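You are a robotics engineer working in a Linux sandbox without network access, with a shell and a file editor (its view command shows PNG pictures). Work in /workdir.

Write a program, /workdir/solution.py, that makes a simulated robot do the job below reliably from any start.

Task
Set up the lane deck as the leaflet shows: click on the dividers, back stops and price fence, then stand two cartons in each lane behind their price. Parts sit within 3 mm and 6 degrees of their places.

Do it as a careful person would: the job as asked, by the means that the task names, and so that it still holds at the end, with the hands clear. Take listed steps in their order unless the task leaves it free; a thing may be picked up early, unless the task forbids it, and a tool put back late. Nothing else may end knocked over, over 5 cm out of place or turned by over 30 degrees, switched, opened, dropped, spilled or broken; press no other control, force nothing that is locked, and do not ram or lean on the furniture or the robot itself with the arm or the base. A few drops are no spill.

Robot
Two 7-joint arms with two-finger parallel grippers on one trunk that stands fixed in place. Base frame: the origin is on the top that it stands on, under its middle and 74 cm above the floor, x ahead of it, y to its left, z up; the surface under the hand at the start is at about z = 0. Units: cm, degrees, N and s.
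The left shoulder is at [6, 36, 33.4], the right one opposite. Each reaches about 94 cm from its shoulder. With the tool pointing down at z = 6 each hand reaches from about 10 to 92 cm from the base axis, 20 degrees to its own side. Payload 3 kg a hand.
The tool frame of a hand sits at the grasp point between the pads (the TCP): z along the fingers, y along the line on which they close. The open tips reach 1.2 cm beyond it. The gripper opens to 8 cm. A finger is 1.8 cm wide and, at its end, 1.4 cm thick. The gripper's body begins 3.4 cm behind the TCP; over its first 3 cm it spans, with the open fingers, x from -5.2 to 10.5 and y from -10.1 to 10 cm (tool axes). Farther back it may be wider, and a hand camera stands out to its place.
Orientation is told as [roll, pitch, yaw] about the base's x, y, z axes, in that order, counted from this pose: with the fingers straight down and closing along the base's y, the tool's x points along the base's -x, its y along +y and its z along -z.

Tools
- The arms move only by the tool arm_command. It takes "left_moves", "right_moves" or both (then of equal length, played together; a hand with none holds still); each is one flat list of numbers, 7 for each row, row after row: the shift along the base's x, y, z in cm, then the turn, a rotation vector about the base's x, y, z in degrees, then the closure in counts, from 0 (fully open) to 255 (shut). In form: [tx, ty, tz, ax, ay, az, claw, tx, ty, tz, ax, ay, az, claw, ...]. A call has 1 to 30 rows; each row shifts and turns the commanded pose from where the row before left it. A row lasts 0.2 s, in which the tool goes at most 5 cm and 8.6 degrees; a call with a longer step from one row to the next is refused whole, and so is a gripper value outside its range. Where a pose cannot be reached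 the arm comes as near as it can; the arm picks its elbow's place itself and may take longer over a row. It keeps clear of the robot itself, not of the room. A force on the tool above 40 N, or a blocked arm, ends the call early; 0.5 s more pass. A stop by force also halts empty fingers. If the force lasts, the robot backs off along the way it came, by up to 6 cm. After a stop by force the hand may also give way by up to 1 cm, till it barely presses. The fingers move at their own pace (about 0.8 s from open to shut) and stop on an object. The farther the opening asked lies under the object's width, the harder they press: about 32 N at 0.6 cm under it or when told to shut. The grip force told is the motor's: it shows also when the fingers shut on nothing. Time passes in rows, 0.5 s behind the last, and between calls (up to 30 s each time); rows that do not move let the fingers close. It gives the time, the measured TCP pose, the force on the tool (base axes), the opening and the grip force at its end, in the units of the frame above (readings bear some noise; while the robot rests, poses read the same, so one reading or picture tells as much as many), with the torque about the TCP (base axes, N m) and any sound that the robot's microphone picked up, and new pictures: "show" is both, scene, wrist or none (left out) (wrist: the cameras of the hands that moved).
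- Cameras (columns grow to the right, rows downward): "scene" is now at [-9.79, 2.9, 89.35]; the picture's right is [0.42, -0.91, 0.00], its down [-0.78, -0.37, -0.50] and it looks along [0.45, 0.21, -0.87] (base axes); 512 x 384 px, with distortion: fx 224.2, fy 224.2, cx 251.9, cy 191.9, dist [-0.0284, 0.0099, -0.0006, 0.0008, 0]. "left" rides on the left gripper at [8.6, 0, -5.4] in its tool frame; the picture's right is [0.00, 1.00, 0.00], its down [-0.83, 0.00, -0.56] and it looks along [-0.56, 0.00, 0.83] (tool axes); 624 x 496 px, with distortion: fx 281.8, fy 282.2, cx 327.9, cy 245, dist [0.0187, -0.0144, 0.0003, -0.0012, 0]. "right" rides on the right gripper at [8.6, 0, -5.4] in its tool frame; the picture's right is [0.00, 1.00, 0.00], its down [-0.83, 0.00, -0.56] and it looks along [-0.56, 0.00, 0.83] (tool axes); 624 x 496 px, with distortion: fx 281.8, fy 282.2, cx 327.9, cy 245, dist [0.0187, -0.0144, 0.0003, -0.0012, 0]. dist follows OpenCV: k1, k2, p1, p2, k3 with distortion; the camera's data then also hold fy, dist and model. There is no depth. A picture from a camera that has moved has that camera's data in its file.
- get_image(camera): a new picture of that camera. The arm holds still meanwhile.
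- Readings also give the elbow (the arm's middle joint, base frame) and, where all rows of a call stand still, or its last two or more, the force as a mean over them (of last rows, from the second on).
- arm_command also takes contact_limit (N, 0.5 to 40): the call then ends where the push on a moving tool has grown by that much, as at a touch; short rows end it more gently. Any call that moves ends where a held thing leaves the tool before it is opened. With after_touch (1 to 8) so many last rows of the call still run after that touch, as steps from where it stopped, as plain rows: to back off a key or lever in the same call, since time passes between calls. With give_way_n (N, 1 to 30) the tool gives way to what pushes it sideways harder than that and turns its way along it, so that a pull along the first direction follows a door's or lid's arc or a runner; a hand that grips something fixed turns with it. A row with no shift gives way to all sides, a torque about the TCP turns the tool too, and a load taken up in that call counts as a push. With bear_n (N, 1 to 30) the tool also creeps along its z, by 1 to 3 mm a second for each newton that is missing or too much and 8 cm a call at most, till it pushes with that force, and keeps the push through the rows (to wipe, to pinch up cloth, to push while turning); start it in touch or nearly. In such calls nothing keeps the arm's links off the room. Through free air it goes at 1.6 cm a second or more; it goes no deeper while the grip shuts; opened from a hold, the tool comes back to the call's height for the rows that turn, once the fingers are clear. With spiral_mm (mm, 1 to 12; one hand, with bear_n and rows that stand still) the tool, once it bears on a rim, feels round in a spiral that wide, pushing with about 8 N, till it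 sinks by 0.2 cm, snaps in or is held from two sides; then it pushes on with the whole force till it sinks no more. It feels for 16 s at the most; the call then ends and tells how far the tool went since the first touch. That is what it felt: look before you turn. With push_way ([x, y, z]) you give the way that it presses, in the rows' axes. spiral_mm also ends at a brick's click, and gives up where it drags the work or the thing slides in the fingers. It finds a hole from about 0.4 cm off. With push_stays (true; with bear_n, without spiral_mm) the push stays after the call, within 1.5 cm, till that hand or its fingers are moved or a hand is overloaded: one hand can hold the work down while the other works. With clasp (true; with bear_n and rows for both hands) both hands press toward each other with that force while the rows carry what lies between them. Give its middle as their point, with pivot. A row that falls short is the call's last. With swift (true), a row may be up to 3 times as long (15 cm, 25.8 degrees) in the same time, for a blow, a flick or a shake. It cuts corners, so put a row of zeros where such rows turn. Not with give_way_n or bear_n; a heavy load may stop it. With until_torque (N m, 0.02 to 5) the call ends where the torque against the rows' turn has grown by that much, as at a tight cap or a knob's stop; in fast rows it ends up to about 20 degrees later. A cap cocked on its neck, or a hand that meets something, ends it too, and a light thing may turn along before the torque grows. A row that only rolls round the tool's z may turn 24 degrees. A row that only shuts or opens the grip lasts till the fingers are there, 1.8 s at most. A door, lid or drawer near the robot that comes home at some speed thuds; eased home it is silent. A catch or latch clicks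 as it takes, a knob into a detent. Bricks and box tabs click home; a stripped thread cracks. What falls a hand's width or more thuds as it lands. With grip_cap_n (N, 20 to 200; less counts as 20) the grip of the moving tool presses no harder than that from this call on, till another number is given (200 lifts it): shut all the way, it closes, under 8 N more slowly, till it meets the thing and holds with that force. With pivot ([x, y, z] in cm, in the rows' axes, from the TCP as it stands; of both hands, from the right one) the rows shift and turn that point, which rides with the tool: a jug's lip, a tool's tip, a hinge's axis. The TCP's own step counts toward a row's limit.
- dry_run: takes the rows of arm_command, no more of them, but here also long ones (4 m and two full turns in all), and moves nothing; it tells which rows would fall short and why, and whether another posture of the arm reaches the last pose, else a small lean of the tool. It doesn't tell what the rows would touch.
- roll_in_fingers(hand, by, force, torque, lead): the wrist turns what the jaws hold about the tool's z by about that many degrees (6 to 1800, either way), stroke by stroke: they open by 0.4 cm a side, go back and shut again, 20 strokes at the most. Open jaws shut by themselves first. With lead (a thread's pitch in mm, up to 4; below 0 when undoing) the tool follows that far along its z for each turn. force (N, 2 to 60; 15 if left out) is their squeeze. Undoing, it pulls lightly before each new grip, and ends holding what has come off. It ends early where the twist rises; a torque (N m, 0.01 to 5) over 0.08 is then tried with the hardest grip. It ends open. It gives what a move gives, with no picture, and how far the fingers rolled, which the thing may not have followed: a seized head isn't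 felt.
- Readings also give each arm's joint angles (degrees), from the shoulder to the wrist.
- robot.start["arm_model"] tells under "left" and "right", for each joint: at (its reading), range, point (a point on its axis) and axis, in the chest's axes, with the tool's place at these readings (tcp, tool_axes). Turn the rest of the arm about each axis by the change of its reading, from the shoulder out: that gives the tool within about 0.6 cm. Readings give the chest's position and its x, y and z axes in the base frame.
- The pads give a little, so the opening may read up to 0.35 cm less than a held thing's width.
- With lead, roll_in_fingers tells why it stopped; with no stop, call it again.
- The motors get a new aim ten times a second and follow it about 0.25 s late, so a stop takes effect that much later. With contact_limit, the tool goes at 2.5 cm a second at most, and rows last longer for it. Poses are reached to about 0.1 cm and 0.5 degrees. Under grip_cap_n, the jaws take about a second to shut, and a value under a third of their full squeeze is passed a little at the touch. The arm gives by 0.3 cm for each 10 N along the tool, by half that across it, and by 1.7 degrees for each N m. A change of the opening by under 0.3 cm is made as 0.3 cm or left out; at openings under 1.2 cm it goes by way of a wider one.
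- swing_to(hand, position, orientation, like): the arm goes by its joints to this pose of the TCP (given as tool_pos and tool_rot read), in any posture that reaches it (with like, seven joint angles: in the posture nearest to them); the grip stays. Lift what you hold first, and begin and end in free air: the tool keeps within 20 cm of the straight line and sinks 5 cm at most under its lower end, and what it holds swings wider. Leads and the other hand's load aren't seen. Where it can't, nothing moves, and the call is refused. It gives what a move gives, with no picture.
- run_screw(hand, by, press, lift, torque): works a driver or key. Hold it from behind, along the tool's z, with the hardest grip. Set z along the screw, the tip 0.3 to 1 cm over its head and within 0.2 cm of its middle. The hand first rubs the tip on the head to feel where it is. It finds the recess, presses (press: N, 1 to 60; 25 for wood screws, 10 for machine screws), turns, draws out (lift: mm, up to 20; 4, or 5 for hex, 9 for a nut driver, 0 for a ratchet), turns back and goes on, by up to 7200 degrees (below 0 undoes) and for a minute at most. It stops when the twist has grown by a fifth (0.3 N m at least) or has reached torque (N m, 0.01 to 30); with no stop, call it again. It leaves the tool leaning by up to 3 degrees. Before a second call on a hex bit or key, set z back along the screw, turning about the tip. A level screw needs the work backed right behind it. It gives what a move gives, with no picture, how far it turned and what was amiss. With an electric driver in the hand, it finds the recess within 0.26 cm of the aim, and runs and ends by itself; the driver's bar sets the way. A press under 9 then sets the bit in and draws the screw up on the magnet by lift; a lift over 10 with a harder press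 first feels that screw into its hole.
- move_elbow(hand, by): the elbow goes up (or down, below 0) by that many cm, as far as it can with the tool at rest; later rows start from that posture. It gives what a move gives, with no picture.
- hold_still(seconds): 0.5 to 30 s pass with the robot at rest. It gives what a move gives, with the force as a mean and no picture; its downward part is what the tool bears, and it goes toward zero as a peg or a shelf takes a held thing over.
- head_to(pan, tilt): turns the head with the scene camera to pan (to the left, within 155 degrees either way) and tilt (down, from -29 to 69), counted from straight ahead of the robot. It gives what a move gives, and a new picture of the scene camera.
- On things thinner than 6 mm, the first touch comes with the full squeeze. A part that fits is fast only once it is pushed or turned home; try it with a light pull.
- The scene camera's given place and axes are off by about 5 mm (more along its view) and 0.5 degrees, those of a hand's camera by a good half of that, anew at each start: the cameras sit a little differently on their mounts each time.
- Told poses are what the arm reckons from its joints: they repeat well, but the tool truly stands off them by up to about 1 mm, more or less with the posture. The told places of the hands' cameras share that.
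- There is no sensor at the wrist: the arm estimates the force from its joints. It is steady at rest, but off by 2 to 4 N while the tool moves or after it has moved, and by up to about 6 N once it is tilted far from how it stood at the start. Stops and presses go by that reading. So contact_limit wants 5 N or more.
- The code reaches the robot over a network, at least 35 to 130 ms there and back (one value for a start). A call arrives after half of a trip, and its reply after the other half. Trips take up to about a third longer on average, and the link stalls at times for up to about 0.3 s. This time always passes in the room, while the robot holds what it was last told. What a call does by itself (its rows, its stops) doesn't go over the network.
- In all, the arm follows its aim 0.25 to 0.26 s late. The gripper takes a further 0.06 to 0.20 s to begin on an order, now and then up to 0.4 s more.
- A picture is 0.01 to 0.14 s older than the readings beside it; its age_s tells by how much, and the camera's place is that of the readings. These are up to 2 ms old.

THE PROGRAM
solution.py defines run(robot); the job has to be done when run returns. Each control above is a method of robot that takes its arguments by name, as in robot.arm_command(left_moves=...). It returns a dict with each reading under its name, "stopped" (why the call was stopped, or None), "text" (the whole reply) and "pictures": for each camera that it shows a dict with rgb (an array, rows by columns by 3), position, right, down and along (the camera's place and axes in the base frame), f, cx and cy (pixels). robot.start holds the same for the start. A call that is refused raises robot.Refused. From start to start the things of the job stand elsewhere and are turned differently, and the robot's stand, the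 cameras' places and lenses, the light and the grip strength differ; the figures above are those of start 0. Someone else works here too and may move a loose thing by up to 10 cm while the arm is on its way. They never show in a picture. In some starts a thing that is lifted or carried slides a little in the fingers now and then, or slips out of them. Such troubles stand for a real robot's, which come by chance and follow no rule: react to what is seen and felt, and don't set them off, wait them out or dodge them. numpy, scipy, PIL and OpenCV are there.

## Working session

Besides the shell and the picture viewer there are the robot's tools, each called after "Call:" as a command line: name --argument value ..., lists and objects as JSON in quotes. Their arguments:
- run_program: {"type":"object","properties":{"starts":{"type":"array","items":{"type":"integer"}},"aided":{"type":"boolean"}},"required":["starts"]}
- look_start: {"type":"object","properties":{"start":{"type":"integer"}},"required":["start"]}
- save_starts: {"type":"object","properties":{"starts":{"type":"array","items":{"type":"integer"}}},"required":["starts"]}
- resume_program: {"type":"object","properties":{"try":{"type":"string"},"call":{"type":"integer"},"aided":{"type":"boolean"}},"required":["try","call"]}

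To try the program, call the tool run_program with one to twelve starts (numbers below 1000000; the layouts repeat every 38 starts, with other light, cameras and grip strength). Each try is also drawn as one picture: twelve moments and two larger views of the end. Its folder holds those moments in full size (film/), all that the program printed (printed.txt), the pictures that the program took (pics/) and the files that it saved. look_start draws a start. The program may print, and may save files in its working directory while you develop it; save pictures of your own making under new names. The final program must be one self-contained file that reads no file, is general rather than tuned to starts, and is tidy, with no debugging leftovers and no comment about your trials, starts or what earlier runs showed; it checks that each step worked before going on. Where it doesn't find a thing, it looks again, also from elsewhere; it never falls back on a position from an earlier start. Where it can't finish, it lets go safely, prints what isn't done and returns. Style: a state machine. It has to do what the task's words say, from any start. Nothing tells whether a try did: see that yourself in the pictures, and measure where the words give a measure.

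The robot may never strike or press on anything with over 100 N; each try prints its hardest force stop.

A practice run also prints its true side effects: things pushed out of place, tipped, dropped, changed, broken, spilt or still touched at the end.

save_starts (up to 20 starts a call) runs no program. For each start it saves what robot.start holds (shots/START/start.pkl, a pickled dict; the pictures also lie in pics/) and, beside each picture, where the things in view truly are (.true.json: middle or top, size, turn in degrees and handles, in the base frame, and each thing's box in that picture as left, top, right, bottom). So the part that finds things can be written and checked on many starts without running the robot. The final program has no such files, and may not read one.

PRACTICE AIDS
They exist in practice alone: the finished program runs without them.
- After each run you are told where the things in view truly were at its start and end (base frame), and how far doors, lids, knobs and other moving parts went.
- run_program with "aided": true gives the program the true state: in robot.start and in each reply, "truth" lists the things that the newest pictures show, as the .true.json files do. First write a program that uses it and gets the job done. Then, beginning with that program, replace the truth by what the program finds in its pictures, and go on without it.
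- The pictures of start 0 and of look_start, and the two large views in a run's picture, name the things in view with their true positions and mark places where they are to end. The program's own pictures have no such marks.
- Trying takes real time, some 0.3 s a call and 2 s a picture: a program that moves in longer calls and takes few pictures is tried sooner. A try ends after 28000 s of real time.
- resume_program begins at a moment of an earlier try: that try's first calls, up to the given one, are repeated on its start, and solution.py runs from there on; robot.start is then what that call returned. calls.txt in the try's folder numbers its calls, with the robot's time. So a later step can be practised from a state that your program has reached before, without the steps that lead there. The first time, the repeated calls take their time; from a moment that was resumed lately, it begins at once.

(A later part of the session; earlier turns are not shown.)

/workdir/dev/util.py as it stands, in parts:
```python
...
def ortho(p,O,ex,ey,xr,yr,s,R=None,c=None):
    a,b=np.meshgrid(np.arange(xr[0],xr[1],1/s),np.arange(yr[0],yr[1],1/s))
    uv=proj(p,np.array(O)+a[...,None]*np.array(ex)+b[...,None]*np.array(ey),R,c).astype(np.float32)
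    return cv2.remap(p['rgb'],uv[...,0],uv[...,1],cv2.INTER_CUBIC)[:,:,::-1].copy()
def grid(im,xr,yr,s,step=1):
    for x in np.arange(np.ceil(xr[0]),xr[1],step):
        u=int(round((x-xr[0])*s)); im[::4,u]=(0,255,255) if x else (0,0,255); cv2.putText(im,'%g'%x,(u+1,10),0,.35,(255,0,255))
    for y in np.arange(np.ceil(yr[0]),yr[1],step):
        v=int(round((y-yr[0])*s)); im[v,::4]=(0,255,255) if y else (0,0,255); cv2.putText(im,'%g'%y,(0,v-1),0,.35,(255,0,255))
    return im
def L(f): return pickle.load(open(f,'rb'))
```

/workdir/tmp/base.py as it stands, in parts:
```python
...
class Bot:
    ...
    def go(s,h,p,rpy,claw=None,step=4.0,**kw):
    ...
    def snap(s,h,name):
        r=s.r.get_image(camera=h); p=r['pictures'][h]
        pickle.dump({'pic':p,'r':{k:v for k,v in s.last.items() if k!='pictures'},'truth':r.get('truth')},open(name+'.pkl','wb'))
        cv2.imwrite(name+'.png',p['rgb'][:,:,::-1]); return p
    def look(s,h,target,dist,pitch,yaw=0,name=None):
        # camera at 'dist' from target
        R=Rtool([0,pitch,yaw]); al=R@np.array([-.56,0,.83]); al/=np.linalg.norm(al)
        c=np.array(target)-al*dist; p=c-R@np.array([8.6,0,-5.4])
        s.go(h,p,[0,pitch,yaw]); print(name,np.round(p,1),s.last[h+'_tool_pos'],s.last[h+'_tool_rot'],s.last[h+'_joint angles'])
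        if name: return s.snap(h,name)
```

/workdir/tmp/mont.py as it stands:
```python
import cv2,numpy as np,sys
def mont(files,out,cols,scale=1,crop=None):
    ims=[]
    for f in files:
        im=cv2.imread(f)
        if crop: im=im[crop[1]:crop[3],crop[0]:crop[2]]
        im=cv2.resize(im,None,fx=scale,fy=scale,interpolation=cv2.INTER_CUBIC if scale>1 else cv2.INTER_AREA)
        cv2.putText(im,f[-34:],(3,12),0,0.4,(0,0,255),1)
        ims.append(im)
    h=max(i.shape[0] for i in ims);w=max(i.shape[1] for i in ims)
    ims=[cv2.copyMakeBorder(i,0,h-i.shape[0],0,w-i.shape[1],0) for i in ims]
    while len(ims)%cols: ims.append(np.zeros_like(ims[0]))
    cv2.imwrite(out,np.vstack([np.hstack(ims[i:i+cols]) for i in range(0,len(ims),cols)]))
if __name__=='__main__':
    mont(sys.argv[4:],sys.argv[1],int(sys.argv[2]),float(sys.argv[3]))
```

View /workdir/tmp/m.png

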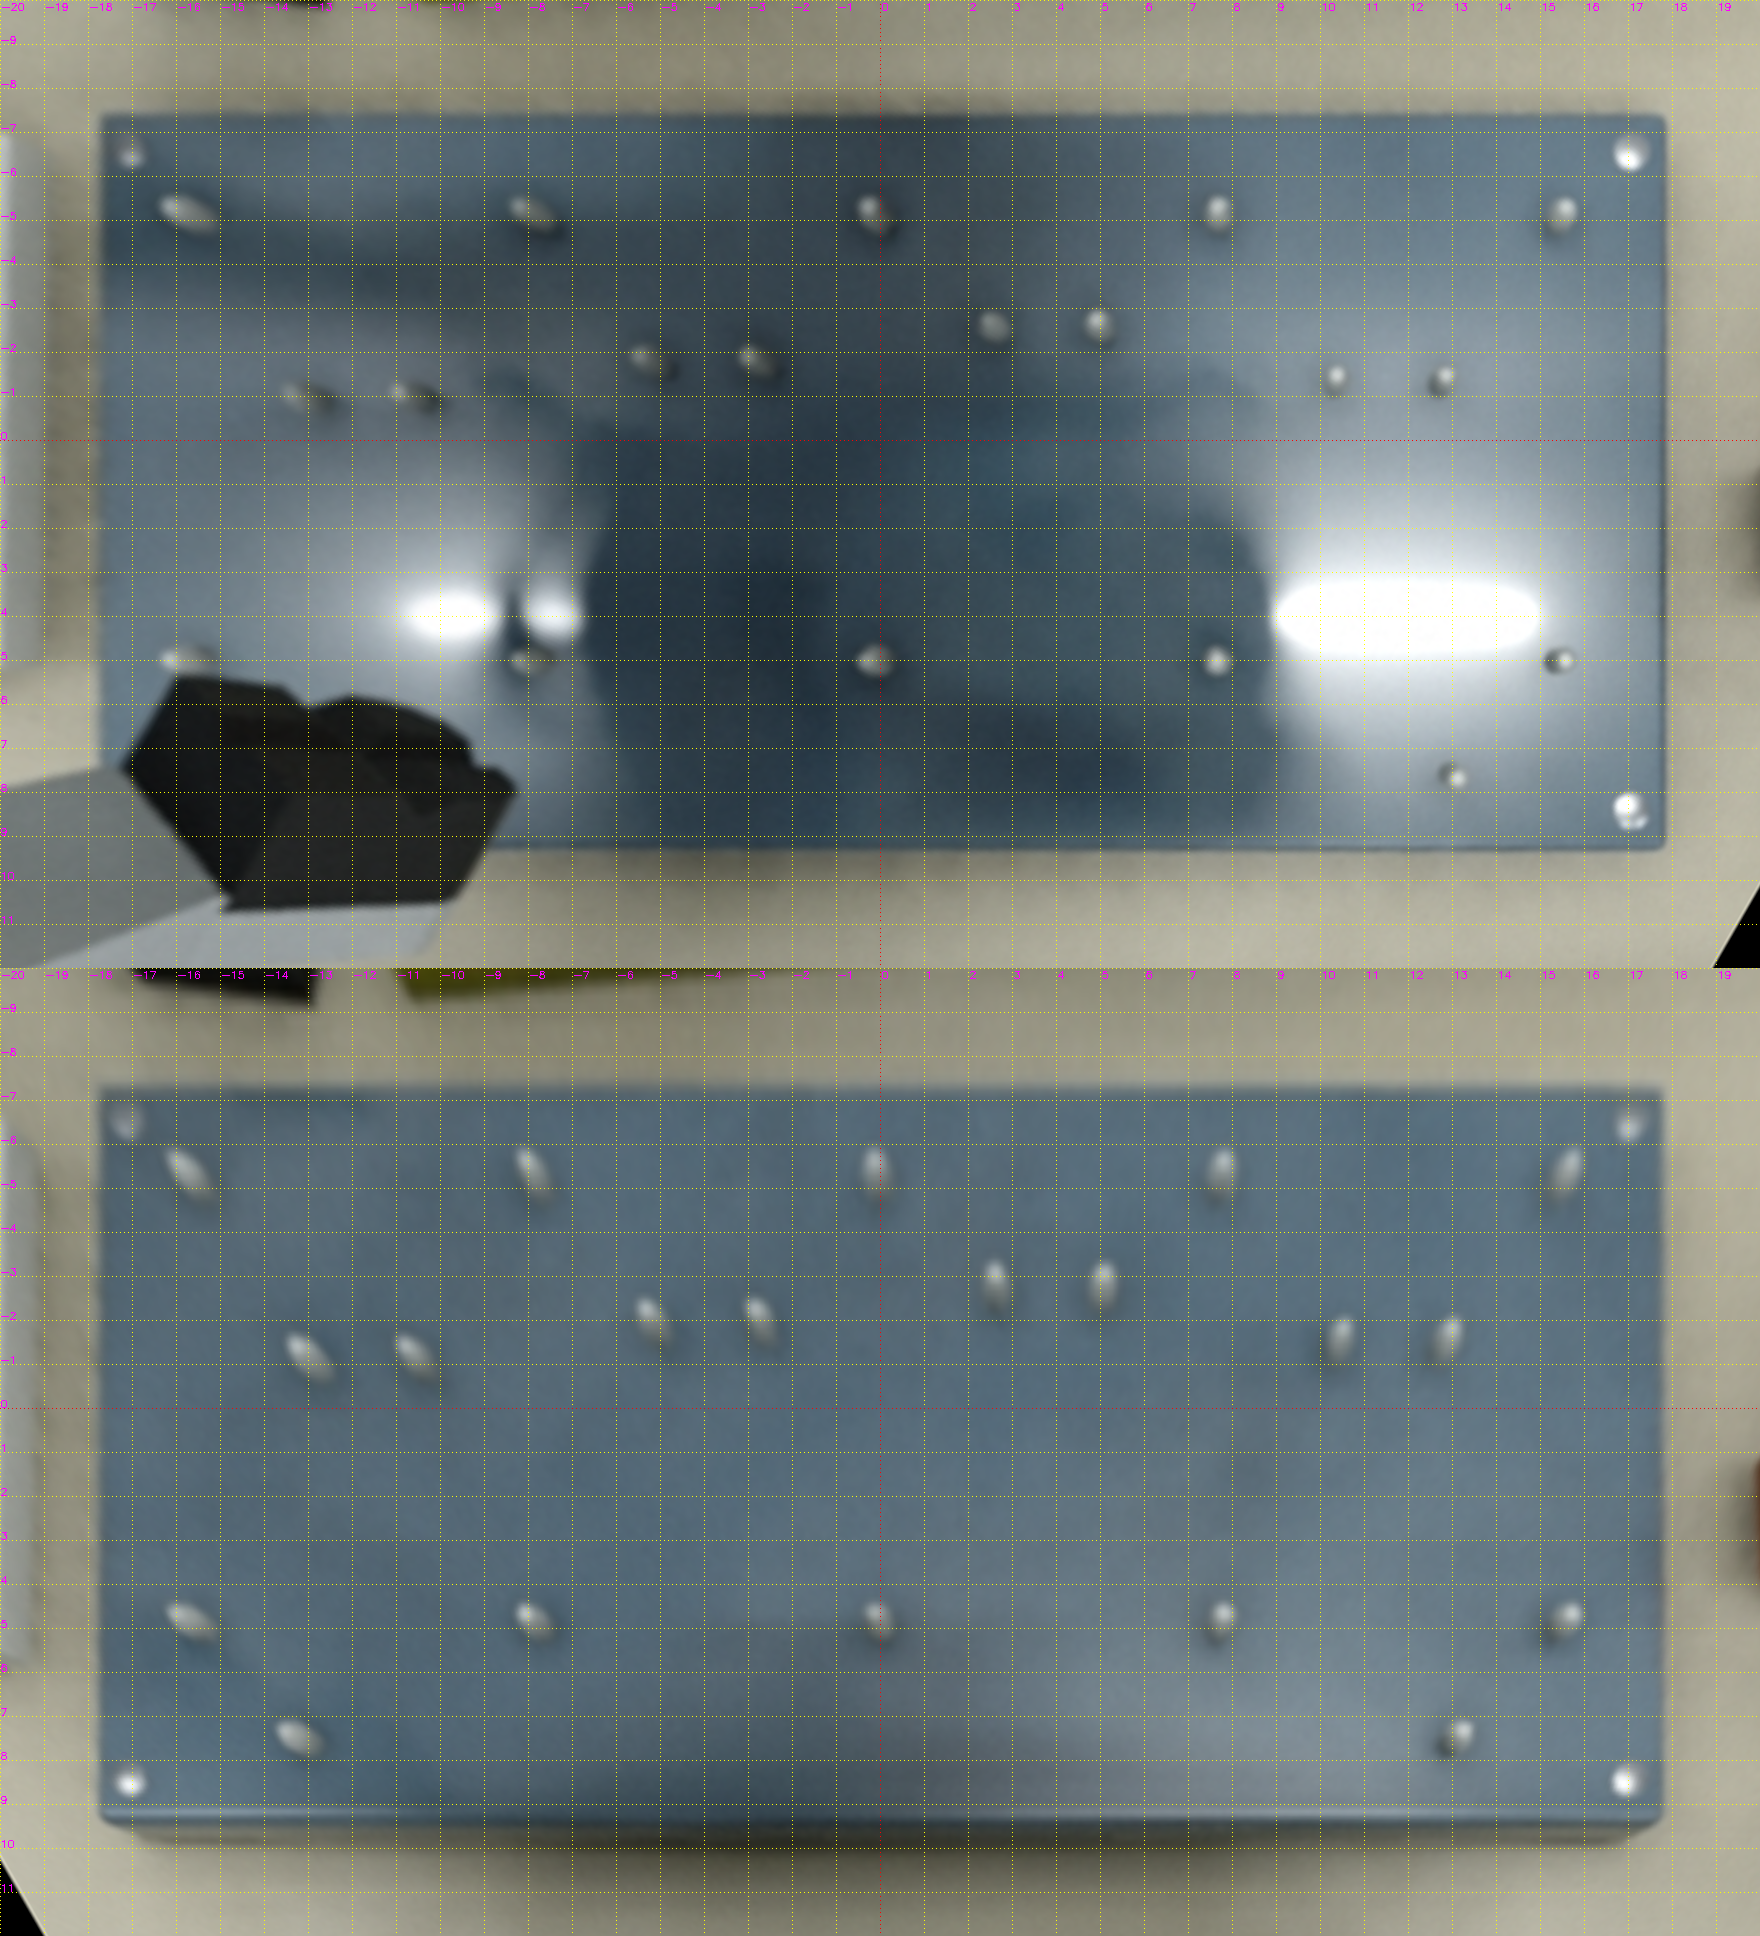

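```bash
cd /workdir; cat > tmp/a.py <<'E'
import sys; sys.path.insert(0,'dev')
from util import *
out={}; ims=[]
for i in range(38):
    p=L(f'shots/{i}/start.pkl')['pictures']['scene']
    s=2; xr,yr=(0,80),(-70,80)
    im=ortho(p,[0,0,1.4],[1,0,0],[0,1,0],xr,yr,s).astype(np.float32)+4
    f=np.log(im[...,0]/im[...,2]); t=np.median(f[60:240,30:110]); b=np.clip((f-t-.25)/.2,0,1)*(np.log(im[...,1]/im[...,2])<.6)*(np.log(im[...,1]/im[...,2])>.0)
    best=(-1e9,)
    for yaw in np.arange(-20,20.1,1):
        a,c=np.meshgrid(np.arange(-48,49)/s,np.arange(-48,49)/s); th=np.radians(yaw); u=a*np.cos(th)+c*np.sin(th); v=-a*np.sin(th)+c*np.cos(th)
        d=np.maximum(abs(u)-8.35,abs(v)-17.8); K=np.clip(-d*4,-1,1)*(d<2)
        C=cv2.filter2D(b.astype(np.float32),-1,K.astype(np.float32)); j,k=np.unravel_index(C.argmax(),C.shape)
        if C.max()>best[0]: best=(C.max(),xr[0]+k/s,yr[0]+j/s,yaw)
    out[i]=best[1:]; th=np.radians(best[3]); ex=np.array([np.cos(th),np.sin(th),0]); ey=np.array([-np.sin(th),np.cos(th),0])
    print(i,np.round(best,1),end=' | ')
    ims.append(ortho(p,[best[1],best[2],0],-ey,-ex,(-65,75),(-70,35),6).astype(float))
pickle.dump(out,open('tmp/decks.pkl','wb'))
m=np.mean(ims,0).astype(np.uint8); m2=np.median(ims,0).astype(np.uint8)
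cv2.imwrite('tmp/m.png',np.hstack([grid(m,(-65,75),(-70,35),6,10),grid(m2,(-65,75),(-70,35),6,10)]))
import collections
D=collections.defaultdict(list)
for i in range(38):
    x,y,a=out[i]; th=np.radians(a); R=np.array([[np.cos(th),-np.sin(th)],[np.sin(th),np.cos(th)]])
    for t in json.load(open(f'shots/{i}/pics/000_scene.true.json'))['things']: D[t['name']].append((np.array(t['centre'][:2])-[x,y])@R)
print()
for k,v in D.items(): print(k,np.min(v,0),np.max(v,0))
E
python3 tmp/a.py
```

```text
0 [2064.    32.5   20.5    0. ] | 1 [1471.    32.5    0.5    0. ] | 2 [2031.8   32.5   -4.5    0. ] | 3 [1322.4   31.5   -4.     0. ] | 4 [2115.    33.5   -4.    -1. ] | 5 [2145.    32.5   21.5    0. ] | 6 [2223.2   32.5   12.     0. ] | 7 [2062.4   32.5   -3.5    0. ] | 8 [1932.8   32.5   32.5    0. ] | 9 [2004.9   32.    32.     0. ] | 10 [2124.8   34.     6.     0. ] | 11 [2231.3   31.5   21.     0. ] | 12 [2037.5   32.    22.     0. ] | 13 [2052.8   32.5   20.5    0. ] | 14 [2003.6   33.     1.     0. ] | 15 [2195.3   32.     0.     0. ] | 16 [2255.8   33.    21.     0. ] | 17 [1991.8   32.5    0.5    0. ] | 18 [1902.5   26.    15.5    0. ] | 19 [2177.8   33.5   11.     1. ] | 20 [2001.3   34.5    0.5    0. ] | 21 [2059.7   28.5    6.     0. ] | 22 [2131.2   32.5   12.     1. ] | 23 [2042.6   33.    10.5    0. ] | 24 [1761.3   28.5   -5.     0. ] | 25 [2107.4   32.5    1.     0. ] | 26 [2169.   33.   11.    1.] | 27 [2188.1   33.    21.     0. ] | 28 [1878.7   33.     6.     0. ] | 29 [1774.2   32.5   11.5    0. ] | 30 [2201.3   33.5   11.5    0. ] | 31 [2129.9   32.5    6.     0. ] | 32 [1586.3   33.    -4.     0. ] | 33 [1880.    31.5   11.5    0. ] | 34 [1972.3   31.5    1.5    0. ] | 35 [2205.1   33.5   20.5    1. ] | 36 [2256.4   33.    11.5    0. ] | 37 [2190.5   31.5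    1.     0. ] | 
rose soap carton [ -1.2 -40.6] [ 22.8 -16.6]
air freshener carton [-19.859 -39.5  ] [  0.8 -12.8]
flush block carton [  4.5 -44.3] [ 28.4 -14.1]
moth ball carton [-13.7   -40.429] [ 13.3 -16. ]
lane divider [-14.7  19.2] [ 9.8 45.3]
back stop [ 0.8 14.1] [30.5 41.9]
price fence [13.131  0.3  ] [13.4    1.671]
```

View /workdir/tmp/m.png

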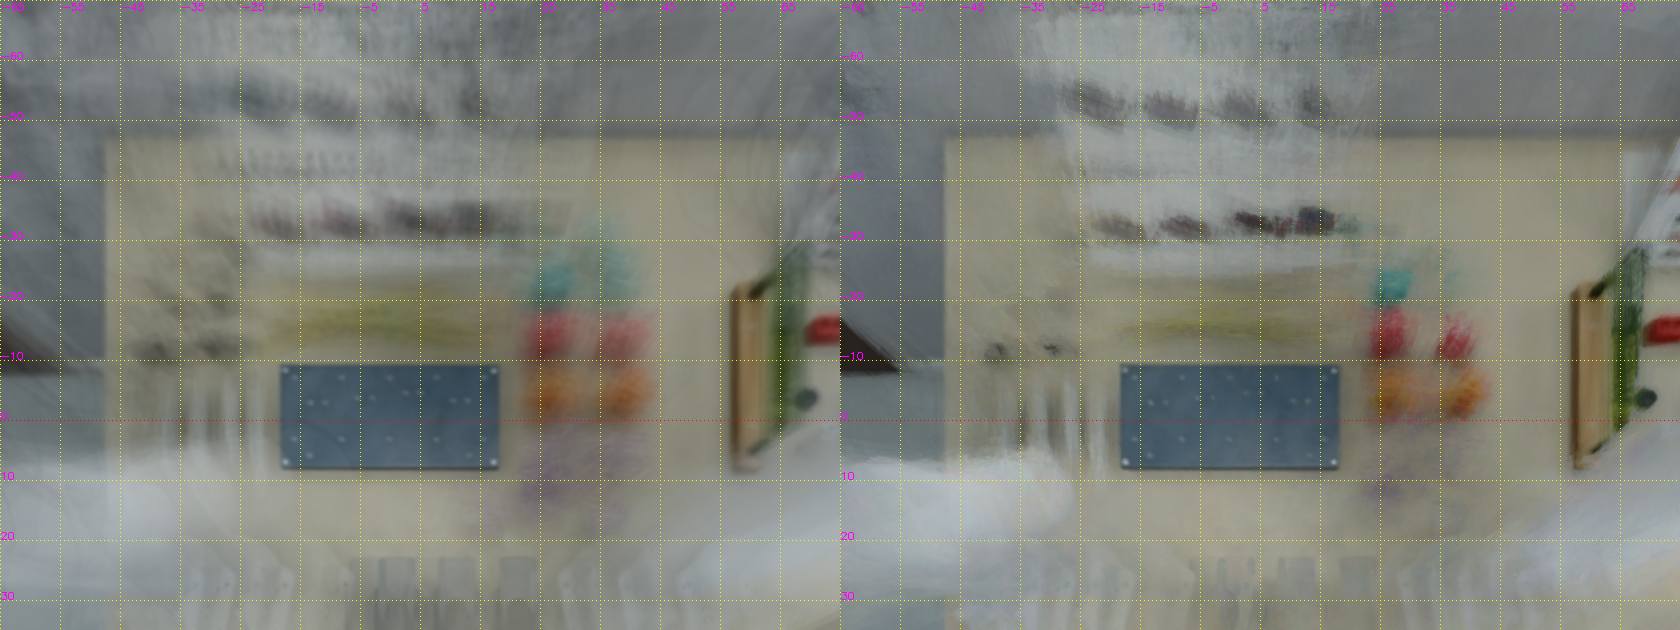

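```bash
cd /workdir; cat tmp/base.py > solution.py; cat >> solution.py <<'E'
def brief(r,h):
    extra={k:v for k,v in r.items() if not k.startswith(('left_','right_','chest','head')) and k not in('text','pictures','truth','time')}
    print('  ',r['time'],r[h+'_tool_pos'],r[h+'_tool_rot'],r[h+'_ft_force'],r[h+'_ft_torque'],r[h+'_gripper_width'],r[h+'_grip_force'],extra)
def run(robot):
    b=Bot(robot); D=np.array([33.345,1.075])
    def claw(h,w):
        b.claw[h]=int(round(255*(1-w/8))); b.last=robot.arm_command(**{h+'_moves':[0,0,0,0,0,0,b.claw[h]]*4}); brief(b.last,h)
    def step(h,d,**kw):
        b.last=robot.arm_command(**{h+'_moves':[*d,0,0,0,b.claw[h]]},**kw); brief(b.last,h)
    def side(name,tgt,dist,pitch=-55):
        b.look('right',tgt,dist,pitch,90,name)
        pickle.dump({k:v for k,v in b.last.items() if k!='pictures'},open(name+'_r.pkl','wb'))
    def pick(h,p,yaw,w,name):
        b.go(h,[p[0],p[1],12],[0,0,yaw],claw=int(255*(1-w/8))); b.go(h,[p[0],p[1],p[2]+2],[0,0,yaw]); b.snap(h,name+'_pre'); b.go(h,p,[0,0,yaw],contact_limit=8); brief(b.last,h)
        claw(h,0); b.go(h,[p[0],p[1],12],[0,0,yaw]); brief(b.last,h); b.snap(h,name+'_held')
    def press(h,p,yaw,name):
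        b.go(h,[p[0],p[1],12],[0,0,yaw]); b.go(h,[p[0],p[1],p[2]+1.3],[0,0,yaw]); b.go(h,[p[0],p[1],p[2]+1.3],[0,0,yaw]); brief(b.last,h); b.snap(h,name+'_hover')
        step(h,[0,0,-.5])
        for i in range(13):
            step(h,[0,0,-.12])
            if b.last[h+'_ft_force'][2]>30: break
        b.snap(h,name+'_down')
        for i in range(4):
            step(h,[0,0,.25])
            if b.last[h+'_ft_force'][2]<-6: break
        step(h,[0,0,-.1]); claw(h,2); b.go(h,[p[0],p[1],14],[0,0,yaw]); b.snap(h,name+'_done')
    b.go('right',[40,-30,30],[0,0,0]); b.go('left',[40,25,25],[0,0,0])
    for i,(t,d,p,y) in enumerate([([31,3,1],25,34,0),([31,3,1],25,20,60),([31,3,1],25,20,-60),([31,3,1],22,0,-90),([31,10,1],16,10,0),([31,-5,1],16,10,0)]):
        b.look('left',t,d,p,y,'deck_%d'%i)
    b.go('left',[40,15,15],[0,0,0])
    pick('left',[34.5,22.4,3.7],-1,2.5,'div')
    b.go('left',[38,8,26],[0,0,0]); side('div_s1',[38,8,24],16)
    b.go('left',[38,8,26],[0,0,-90]); side('div_s2',[38,8,24],20)
    b.go('left',[38,8,26],[-40,0,0]); side('div_s3',[38,6,24],14)
    b.go('right',[40,-30,30],[0,0,0])
    press('left',[D[0],D[1]+15.4,3.7+1.45],0,'div')
    pick('left',[44.5-1.1*np.cos(np.radians(-18)),28.2-1.1*np.sin(np.radians(-18)),5.4],-108,2.5,'stop')
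    b.go('left',[38,8,26],[0,0,0]); side('stop_s1',[38,8,23],14)
    b.go('left',[38,8,26],[0,0,-90]); side('stop_s2',[38,8,23],14)
    b.go('left',[38,8,26],[-40,0,0]); side('stop_s3',[38,6,23],14)
    b.go('right',[40,-30,30],[0,0,0])
    press('left',[D[0]+.9-1.4,D[1]+11.55,5.4+1.45],-90,'stop')
    b.go('left',[44,0,14],[0,0,-90]); 
    r=robot.get_image(camera='left'); print([t for t in r['truth'] if 'carton' not in t['name']])
    for i,(t,d,p,y) in enumerate([([47,-8,1],16,0,-90),([47,8,1],16,30,0),([47,-8,1],16,30,0),([47,8,1],16,0,0),([47,-8,1],16,0,0)]):
        b.look('left',t,d,p,y,'fence_%d'%i)
    r=robot.get_image(camera='left'); print([t for t in r['truth'] if 'carton' not in t['name']])
E
```

```text
(no output)
```

Call:
run_program --starts '[1]' --aided true

```text
start 1: the program ran to its end; ended at 121 s after 111 calls; force stops 2, the hardest at 57 N; side effects: none; picture: runs/006_start1/film.png
truly, at the start (base frame, cm): rose soap carton middle [42.0, -27.7, 4.3], turned -7.0 degrees; rose soap carton middle [41.7, -37.0, 4.3], turned -8.0 degrees; air freshener carton middle [24.4, -26.4, 3.9], turned -98.0 degrees; air freshener carton middle [25.3, -34.3, 3.9], turned -117.0 degrees; flush block carton middle [56.1, -16.4, 3.5], turned -126.0 degrees; flush block carton middle [59.3, -32.3, 3.5], turned -86.0 degrees; moth ball carton middle [31.8, -22.7, 3.7], turned -87.0 degrees; moth ball carton middle [33.8, -35.2, 3.7], turned -85.0 degrees; lane divider middle [28.8, 43.3, 2.0], turned -83.0 degrees; lane divider middle [29.4, 36.5, 2.0], turned -87.0 degrees; lane divider middle [31.6, 30.8, 2.0], turned -92.0 degrees; lane divider middle [33.1, 26.5, 2.0], turned -94.0 degrees; lane divider middle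 [34.5, 22.4, 2.0], turned -91.0 degrees; back stop middle [41.2, 38.3, 2.8], turned -114.0 degrees; back stop middle [45.6, 16.8, 2.8], turned -97.0 degrees; back stop middle [44.5, 28.2, 2.8], turned -108.0 degrees
truly, at the end (base frame, cm): rose soap carton middle [42.0, -27.7, 4.3], turned -7.0 degrees; rose soap carton middle [41.7, -37.0, 4.3], turned -8.0 degrees; air freshener carton middle [24.4, -26.4, 3.9], turned -98.0 degrees; air freshener carton middle [25.3, -34.3, 3.9], turned -117.0 degrees; flush block carton middle [56.1, -16.4, 3.5], turned -126.0 degrees; flush block carton middle [59.3, -32.3, 3.5], turned -86.0 degrees; moth ball carton middle [31.8, -22.7, 3.7], turned -87.0 degrees; moth ball carton middle [33.8, -35.2, 3.7], turned -85.0 degrees; lane divider middle [28.8, 43.3, 2.0], turned -83.0 degrees; lane divider middle [29.4, 36.5, 2.0], turned -87.0 degrees; lane divider middle [31.6, 30.8, 2.0], turned -92.0 degrees; lane divider middle [33.1, 26.5, 2.0], turned -94.0 degrees; lane divider middle [33.4, 16.4, 3.5], turned -90.0 degrees; back stop middle [41.2, 38.3, 2.8], turned -114.0 degrees; back stop middle [45.6, 16.8, 2.8], turned -97.0 degrees; back stop middle [30.1, 12.6, 2.7], turned -90.0 degrees
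4.0]}, {'name': 'lane divider', 'centre': [29.4, 36.5, 2.0], 'size': [1.6, 12.4, 4.0], 'yaw': -87.0, 'tilt': 0, 'foot_top_z': [0.0, 4.0]}, {'name': 'lane divider', 'centre': [31.6, 30.8, 2.0], 'size': [1.6, 12.4, 4.0], 'yaw': -92.0, 'tilt': 0, 'foot_top_z': [0.0, 4.0]}, {'name': 'lane divider', 'centre': [33.1, 26.5, 2.0], 'size': [1.6, 12.4, 4.0], 'yaw': -94.0, 'tilt': 0, 'foot_top_z': [0.0, 4.0]}, {'name': 'lane divider', 'centre': [33.4, 16.4, 3.5], 'size': [1.6, 12.4, 4.0], 'yaw': -90.0, 'tilt': 0, 'foot_top_z': [1.5, 5.5]}, {'name': 'back stop', 'centre': [41.2, 38.3, 2.8], 'size': [4.2, 2.6, 5.6], 'yaw': -114.0, 'tilt': 0, 'foot_top_z': [0.0, 5.6]}, {'name': 'back stop', 'centre': [45.6, 16.8, 2.8], 'size': [4.2, 2.6, 5.6], 'yaw': -97.0, 'tilt': 0, 'foot_top_z': [0.0, 5.6]}, {'name': 'back stop', 'centre': [30.1, 12.6, 2.7], 'size': [4.2, 2.6, 5.6], 'yaw': -90.0, 'tilt': 90, 'foot_top_z': [1.4, 4.0]}]
fence_0 [47.  -7.7  8.9] [46.97, -7.57, 8.91] [-0.2, 0.2, -90.1] [28.3, 31.2, 18.5, 115.9, -16.4, 35.7, -32.4]
fence_1 [50.6  8.   8. ] [50.59, 8.05, 7.94] [0.2, 29.6, 0.1] [22.1, 32.7, 6.2, 110.2, 11.1, 64.1, 21.0]
fence_2 [50.6 -8.   8. ] [50.56, -8.1, 7.91] [0.0, 30.1, -0.1] [31.3, 46.8, 10.3, 86.1, 11.9, 71.6, 33.7]
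fence_3 [46.7  8.   8.9] [46.72, 8.11, 8.9] [-0.1, -0.1, 0.1] [33.1, 17.1, 1.2, 138.6, -0.8, 24.2, 35.1]
fence_4 [46.7 -8.   8.9] [46.7, -8.0, 8.93] [-0.1, -0.1, 0.1] [43.9, 29.6, 3.3, 116.4, -2.9, 34.0, 49.3]
[{'name': 'lane divider', 'centre': [28.8, 43.3, 2.0], 'size': [1.6, 12.4, 4.0], 'yaw': -83.0, 'tilt': 0, 'foot_top_z': [0.0, 4.0]}, {'name': 'lane divider', 'centre': [29.4, 36.5, 2.0], 'size': [1.6, 12.4, 4.0], 'yaw': -87.0, 'tilt': 0, 'foot_top_z': [0.0, 4.0]}, {'name': 'lane divider', 'centre': [31.6, 30.8, 2.0], 'size': [1.6, 12.4, 4.0], 'yaw': -92.0, 'tilt': 0, 'foot_top_z': [0.0, 4.0]}, {'name': 'lane divider', 'centre': [33.1, 26.5, 2.0], 'size': [1.6, 12.4, 4.0], 'yaw': -94.0, 'tilt': 0, 'foot_top_z': [0.0, 4.0]}, {'name': 'lane divider', 'centre': [33.4, 16.4, 3.5], 'size': [1.6, 12.4, 4.0], 'yaw': -90.0, 'tilt': 0, 'foot_top_z': [1.5, 5.5]}, {'name': 'back stop', 'centre': [41.2, 38.3, 2.8], 'size': [4.2, 2.6, 5.6], 'yaw': -114.0, 'tilt': 0, 'foot_top_z': [0.0, 5.6]}, {'name': 'back stop', 'centre': [45.6, 16.8, 2.8], 'size': [4.2, 2.6, 5.6], 'yaw': -97.0, 'tilt': 0, 'foot_top_z': [0.0, 5.6]}, {'name': 'back stop', 'centre': [30.1, 12.6, 2.7], 'size': [4.2, 2.6, 5.6], 'yaw': -90.0, 'tilt': 90, 'foot_top_z': [1.4, 4.0]}]
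```

```bash
cd /workdir; cd $(ls -d runs/*start1 | tail -1); pwd; grep -v '^\(deck\|fence\)_' printed.txt | cut -c1-260; python3 ../../tmp/mont.py ../../tmp/m.png 3 1.1 div_s?.png stop_s?.png div_hover.png stop_hover.png stop_done.png
```

```text
/workdir/runs/006_start1
   25.1 [34.58, 22.37, 3.74] [0.2, -0.1, -1.1] [-0.1, -0.1, 0.0] [-0.01, 0.09, -0.06] 2.48 0.1 {'stopped': None, "left joints allow a turn about the tool's z of": [290.0, -140.0]}
   26.8 [34.57, 22.37, 3.73] [0.2, -0.1, -1.1] [-0.1, 0.0, 0.0] [-0.02, 0.08, -0.06] 0.23 36.8 {'stopped': None, "left joints allow a turn about the tool's z of": [290.0, -140.0]}
   28.0 [34.48, 22.42, 11.96] [-0.1, 0.0, -1.1] [-1.5, 0.6, -2.7] [-0.04, -0.15, -0.01] 0.23 37.3 {'stopped': None, "left joints allow a turn about the tool's z of": [270.0, -140.0]}
div_s1 [38.   1.4 28.2] [38.58, 0.36, 28.65] [0.8, -58.2, 89.3] [116.7, -50.2, -77.2, 158.2, 15.7, -1.0, -76.8]
STOP stopped in row 4 (right hand): the force on the tool passed its limit at 41 N (the readings are from after the stop) (hand on the other arm); the commanded pose is now the measured one
div_s2 [38.  -2.6 28.3] [38.03, -2.75, 28.34] [0.1, -54.4, 89.5] [106.8, -47.4, -71.3, 161.5, 14.7, 3.6, -75.0]
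div_s3 [38.   1.4 28.2] [38.0, 1.35, 28.21] [0.4, -54.9, 89.5] [118.3, -45.7, -76.2, 157.4, 16.3, -0.8, -73.9]
   44.8 [33.33, 16.52, 6.5] [0.1, 0.0, 0.0] [-0.5, 2.1, 0.0] [-0.1, -0.06, -0.01] 0.23 37.8 {'stopped': None, "left joints allow a turn about the tool's z of": [290.0, -80.0], 'stops so far': '1, the hardest at 41 N'}
   45.7 [33.31, 16.52, 5.93] [0.1, 0.0, 0.0] [0.4, 0.3, 0.5] [0.03, 0.04, -0.07] 0.23 37.0 {'stopped': None, "left joints allow a turn about the tool's z of": [290.0, -130.0], 'stops so far': '1, the hardest at 41 N'}
   46.5 [33.34, 16.56, 5.84] [0.1, 0.0, 0.1] [0.7, 1.2, 1.5] [-0.02, -0.03, -0.05] 0.23 36.6 {'stopped': None, "left joints allow a turn about the tool's z of": [290.0, -130.0], 'stops so far': '1, the hardest at 41 N'}
   47.2 [33.34, 16.55, 5.78] [0.1, -0.1, 0.0] [1.6, 1.2, 1.7] [-0.07, -0.03, -0.02] 0.23 37.3 {'stopped': None, "left joints allow a turn about the tool's z of": [290.0, -130.0], 'stops so far': '1, the hardest at 41 N'}
   48.0 [33.36, 16.52, 5.74] [0.0, -0.1, 0.1] [3.3, 1.3, 4.0] [-0.05, -0.22, -0.02] 0.23 37.2 {'stopped': None, "left joints allow a turn about the tool's z of": [290.0, -130.0], 'stops so far': '1, the hardest at 41 N'}
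   48.8 [33.41, 16.49, 5.7] [0.0, -0.1, 0.1] [2.7, 1.4, 5.1] [-0.04, -0.16, 0.0] 0.23 36.7 {'stopped': None, "left joints allow a turn about the tool's z of": [290.0, -130.0], 'stops so far': '1, the hardest at 41 N'}
   49.5 [33.47, 16.48, 5.44] [-0.2, 0.0, 0.0] [4.4, -0.7, 2.8] [-0.22, -0.1, 0.0] 0.23 36.8 {'stopped': None, "left joints allow a turn about the tool's z of": [290.0, -130.0], 'stops so far': '1, the hardest at 41 N'}
   50.3 [33.47, 16.48, 5.29] [-0.2, 0.1, 0.1] [3.7, -2.3, 0.9] [-0.11, -0.13, -0.03] 0.23 37.2 {'stopped': None, "left joints allow a turn about the tool's z of": [300.0, -130.0], 'stops so far': '1, the hardest at 41 N'}
   51.0 [33.46, 16.49, 5.22] [-0.1, 0.0, 0.0] [1.8, 0.3, 8.3] [-0.09, -0.06, 0.02] 0.23 37.2 {'stopped': None, "left joints allow a turn about the tool's z of": [300.0, -130.0], 'stops so far': '1, the hardest at 41 N'}
   51.8 [33.46, 16.48, 5.22] [-0.1, 0.0, 0.0] [2.3, -0.5, 6.5] [-0.1, -0.09, 0.01] 0.23 37.3 {'stopped': None, "left joints allow a turn about the tool's z of": [300.0, -130.0], 'stops so far': '1, the hardest at 41 N'}
   52.6 [33.47, 16.47, 5.22] [-0.1, 0.0, 0.0] [1.7, 0.0, 10.5] [-0.09, -0.05, 0.0] 0.23 36.8 {'stopped': None, "left joints allow a turn about the tool's z of": [300.0, -130.0], 'stops so far': '1, the hardest at 41 N'}
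   53.3 [33.5, 16.41, 5.14] [0.0, 0.1, 0.1] [3.8, 1.5, 12.2] [-0.11, -0.06, -0.12] 0.23 36.8 {'stopped': None, "left joints allow a turn about the tool's z of": [300.0, -130.0], 'heard': 'snap', 'stops so far': '1, the hardest at 41 N'}
   54.2 [33.51, 16.41, 5.14] [-0.1, 0.1, 0.1] [3.2, 3.6, 17.0] [-0.12, -0.27, 0.02] 0.23 37.1 {'stopped': None, "left joints allow a turn about the tool's z of": [300.0, -130.0], 'stops so far': '1, the hardest at 41 N'}
   55.0 [33.5, 16.41, 5.14] [-0.1, 0.0, 0.0] [0.2, 0.0, 23.0] [-0.1, 0.05, 0.1] 0.23 37.3 {'stopped': None, "left joints allow a turn about the tool's z of": [300.0, -130.0], 'stops so far': '1, the hardest at 41 N'}
   55.8 [33.5, 16.41, 5.14] [-0.1, 0.0, 0.1] [-0.1, 4.1, 26.3] [-0.11, -0.13, -0.01] 0.23 37.7 {'stopped': None, "left joints allow a turn about the tool's z of": [300.0, -130.0], 'stops so far': '1, the hardest at 41 N'}
   56.6 [33.5, 16.41, 5.14] [-0.1, 0.0, 0.1] [1.3, 0.3, 17.3] [-0.15, -0.21, 0.0] 0.23 36.6 {'stopped': None, "left joints allow a turn about the tool's z of": [300.0, -130.0], 'stops so far': '1, the hardest at 41 N'}
   57.4 [33.5, 16.41, 5.14] [-0.1, 0.0, 0.1] [3.3, -1.9, 5.4] [-0.18, -0.25, 0.02] 0.23 37.2 {'stopped': None, "left joints allow a turn about the tool's z of": [300.0, -130.0], 'stops so far': '1, the hardest at 41 N'}
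   58.1 [33.5, 16.41, 5.14] [-0.1, 0.0, 0.1] [5.8, -4.5, -4.8] [-0.11, -0.21, 0.03] 0.23 37.0 {'stopped': None, "left joints allow a turn about the tool's z of": [300.0, -130.0], 'stops so far': '1, the hardest at 41 N'}
   58.9 [33.46, 16.48, 5.48] [-0.2, 0.0, 0.0] [4.7, -0.2, -2.6] [-0.3, -0.27, -0.08] 0.23 37.4 {'stopped': None, "left joints allow a turn about the tool's z of": [290.0, -130.0], 'heard': 'pop', 'stops so far': '1, the hardest at 41 N'}
   59.7 [33.46, 16.5, 5.37] [-0.2, 0.1, 0.1] [4.6, -0.3, 0.6] [-0.37, -0.19, -0.06] 0.23 37.4 {'stopped': None, "left joints allow a turn about the tool's z of": [300.0, -130.0], 'stops so far': '1, the hardest at 41 N'}
   62.1 [33.47, 16.49, 5.36] [-0.3, 0.0, 0.1] [0.6, 2.5, -0.1] [-0.29, -0.09, -0.04] 2.05 0.0 {'stopped': None, "left joints allow a turn about the tool's z of": [290.0, -130.0], 'stops so far': '1, the hardest at 41 N'}
   69.4 [43.45, 28.53, 5.39] [0.3, 0.1, -108.1] [-0.4, 1.0, 0.4] [-0.14, -0.12, -0.07] 2.54 0.0 {'stopped': None, "left joints allow a turn about the tool's z of": [160.0, -260.0], 'stops so far': '1, the hardest at 41 N'}
   71.1 [43.45, 28.53, 5.39] [0.3, 0.1, -108.1] [-0.4, 1.0, 0.5] [-0.13, -0.11, -0.08] 0.33 37.3 {'stopped': None, "left joints allow a turn about the tool's z of": [160.0, -260.0], 'stops so far': '1, the hardest at 41 N'}
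   72.1 [43.4, 28.54, 12.02] [-0.3, 0.3, -108.1] [-0.2, 0.5, -1.8] [0.05, -0.14, 0.03] 0.33 37.4 {'stopped': None, "left joints allow a turn about the tool's z of": [110.0, -210.0], 'stops so far': '1, the hardest at 41 N'}
STOP stopped in row 13 (left hand): the force on the tool passed its limit at 57 N (the readings are from after the stop) (hand on the other arm); the commanded pose is now the measured one
stop_s1 [38.   3.4 27.2] [38.91, 0.21, 27.78] [5.3, -56.0, 81.0] [117.6, -47.2, -75.8, 158.0, 24.3, -3.5, -77.7]
stop_s2 [38.   3.4 27.2] [37.99, 3.32, 27.21] [-0.1, -54.9, 90.1] [125.5, -45.1, -79.5, 155.0, 22.6, -4.0, -79.1]
stop_s3 [38.   1.4 27.2] [36.92, 1.27, 27.05] [-5.1, -55.9, 95.1] [120.7, -47.7, -77.5, 159.5, 20.3, -5.9, -81.6]
   95.3 [32.85, 12.64, 8.2] [0.0, -0.2, -89.8] [0.3, 0.3, 1.1] [0.06, 0.11, -0.05] 0.33 37.1 {'stopped': None, "left joints allow a turn about the tool's z of": [210.0, -170.0], 'stops so far': '2, the hardest at 57 N'}
   96.2 [32.84, 12.68, 7.63] [0.0, -0.2, -89.8] [0.9, 1.1, 1.5] [-0.04, 0.06, -0.07] 0.33 37.0 {'stopped': None, "left joints allow a turn about the tool's z of": [210.0, -170.0], 'stops so far': '2, the hardest at 57 N'}
   96.9 [32.84, 12.66, 7.53] [0.0, -0.2, -89.8] [-1.3, 2.2, 4.9] [0.0, 0.15, -0.05] 0.33 37.7 {'stopped': None, "left joints allow a turn about the tool's z of": [210.0, -170.0], 'stops so far': '2, the hardest at 57 N'}
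   97.7 [32.91, 12.69, 7.54] [0.2, -0.1, -89.7] [-1.2, 2.3, 5.7] [-0.03, -0.17, -0.02] 0.33 37.5 {'stopped': None, "left joints allow a turn about the tool's z of": [210.0, -170.0], 'stops so far': '2, the hardest at 57 N'}
   98.5 [32.91, 12.68, 7.54] [0.1, 0.0, -89.7] [-3.2, 3.4, 10.5] [0.0, -0.13, -0.03] 0.33 37.0 {'stopped': None, "left joints allow a turn about the tool's z of": [210.0, -170.0], 'stops so far': '2, the hardest at 57 N'}
   99.2 [32.91, 12.68, 7.54] [0.1, 0.0, -89.7] [-4.1, 4.1, 13.3] [0.01, -0.13, -0.02] 0.33 37.5 {'stopped': None, "left joints allow a turn about the tool's z of": [210.0, -170.0], 'stops so far': '2, the hardest at 57 N'}
   100.0 [32.91, 12.68, 7.54] [0.2, 0.0, -89.7] [-5.1, 4.9, 17.3] [0.0, -0.14, -0.02] 0.33 37.4 {'stopped': None, "left joints allow a turn about the tool's z of": [210.0, -170.0], 'stops so far': '2, the hardest at 57 N'}
   100.8 [32.9, 12.68, 7.54] [0.2, 0.0, -89.7] [-5.9, 5.5, 20.1] [-0.01, -0.13, 0.0] 0.33 37.0 {'stopped': None, "left joints allow a turn about the tool's z of": [210.0, -220.0], 'stops so far': '2, the hardest at 57 N'}
   101.5 [32.9, 12.68, 7.54] [0.2, 0.0, -89.7] [-7.1, 6.3, 24.3] [0.02, -0.14, -0.01] 0.33 37.3 {'stopped': None, "left joints allow a turn about the tool's z of": [210.0, -220.0], 'stops so far': '2, the hardest at 57 N'}
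   102.3 [32.88, 12.68, 7.53] [0.3, 0.0, -89.7] [-8.6, 7.5, 30.5] [0.03, -0.15, 0.0] 0.33 36.8 {'stopped': None, "left joints allow a turn about the tool's z of": [210.0, -220.0], 'stops so far': '2, the hardest at 57 N'}
   103.1 [32.88, 12.67, 7.53] [0.2, -0.1, -89.7] [-5.6, 5.7, 20.6] [0.0, -0.16, -0.02] 0.33 37.0 {'stopped': None, "left joints allow a turn about the tool's z of": [210.0, -220.0], 'stops so far': '2, the hardest at 57 N'}
   103.9 [32.89, 12.67, 7.53] [0.2, -0.1, -89.7] [-4.0, 4.3, 14.0] [-0.01, -0.14, -0.03] 0.33 36.7 {'stopped': None, "left joints allow a turn about the tool's z of": [210.0, -170.0], 'stops so far': '2, the hardest at 57 N'}
   104.7 [32.9, 12.68, 7.54] [0.1, -0.1, -89.7] [-1.3, 2.2, 3.7] [-0.06, -0.13, -0.04] 0.33 36.8 {'stopped': None, "left joints allow a turn about the tool's z of": [210.0, -170.0], 'stops so far': '2, the hardest at 57 N'}
   105.4 [32.91, 12.66, 7.63] [0.0, -0.2, -89.8] [-0.2, 0.9, 0.2] [-0.01, -0.12, -0.05] 0.33 37.2 {'stopped': None, "left joints allow a turn about the tool's z of": [210.0, -170.0], 'stops so far': '2, the hardest at 57 N'}
   106.2 [32.91, 12.67, 7.55] [0.0, -0.2, -89.8] [0.2, 0.1, 0.2] [0.04, -0.05, -0.08] 0.33 37.5 {'stopped': None, "left joints allow a turn about the tool's z of": [210.0, -170.0], 'stops so far': '2, the hardest at 57 N'}
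   107.8 [32.91, 12.67, 7.58] [0.0, -0.1, -89.8] [0.2, 1.1, -0.2] [0.0, -0.02, -0.08] 2.05 0.1 {'stopped': None, "left joints allow a turn about the tool's z of": [210.0, -170.0], 'stops so far': '2, the hardest at 57 N'}
[{'name': 'lane divider', 'centre': [28.8, 43.3, 2.0], 'size': [1.6, 12.4, 4.0], 'yaw': -83.0, 'tilt': 0, 'foot_top_z': [0.0, 4.0]}, {'name': 'lane divider', 'centre': [29.4, 36.5, 2.0], 'size': [1.6, 12.4, 4.0], 'yaw': -87.0, 'tilt': 0, 'foot_top_z': [0.0, 4.
[{'name': 'lane divider', 'centre': [28.8, 43.3, 2.0], 'size': [1.6, 12.4, 4.0], 'yaw': -83.0, 'tilt': 0, 'foot_top_z': [0.0, 4.0]}, {'name': 'lane divider', 'centre': [29.4, 36.5, 2.0], 'size': [1.6, 12.4, 4.0], 'yaw': -87.0, 'tilt': 0, 'foot_top_z': [0.0, 4.
```

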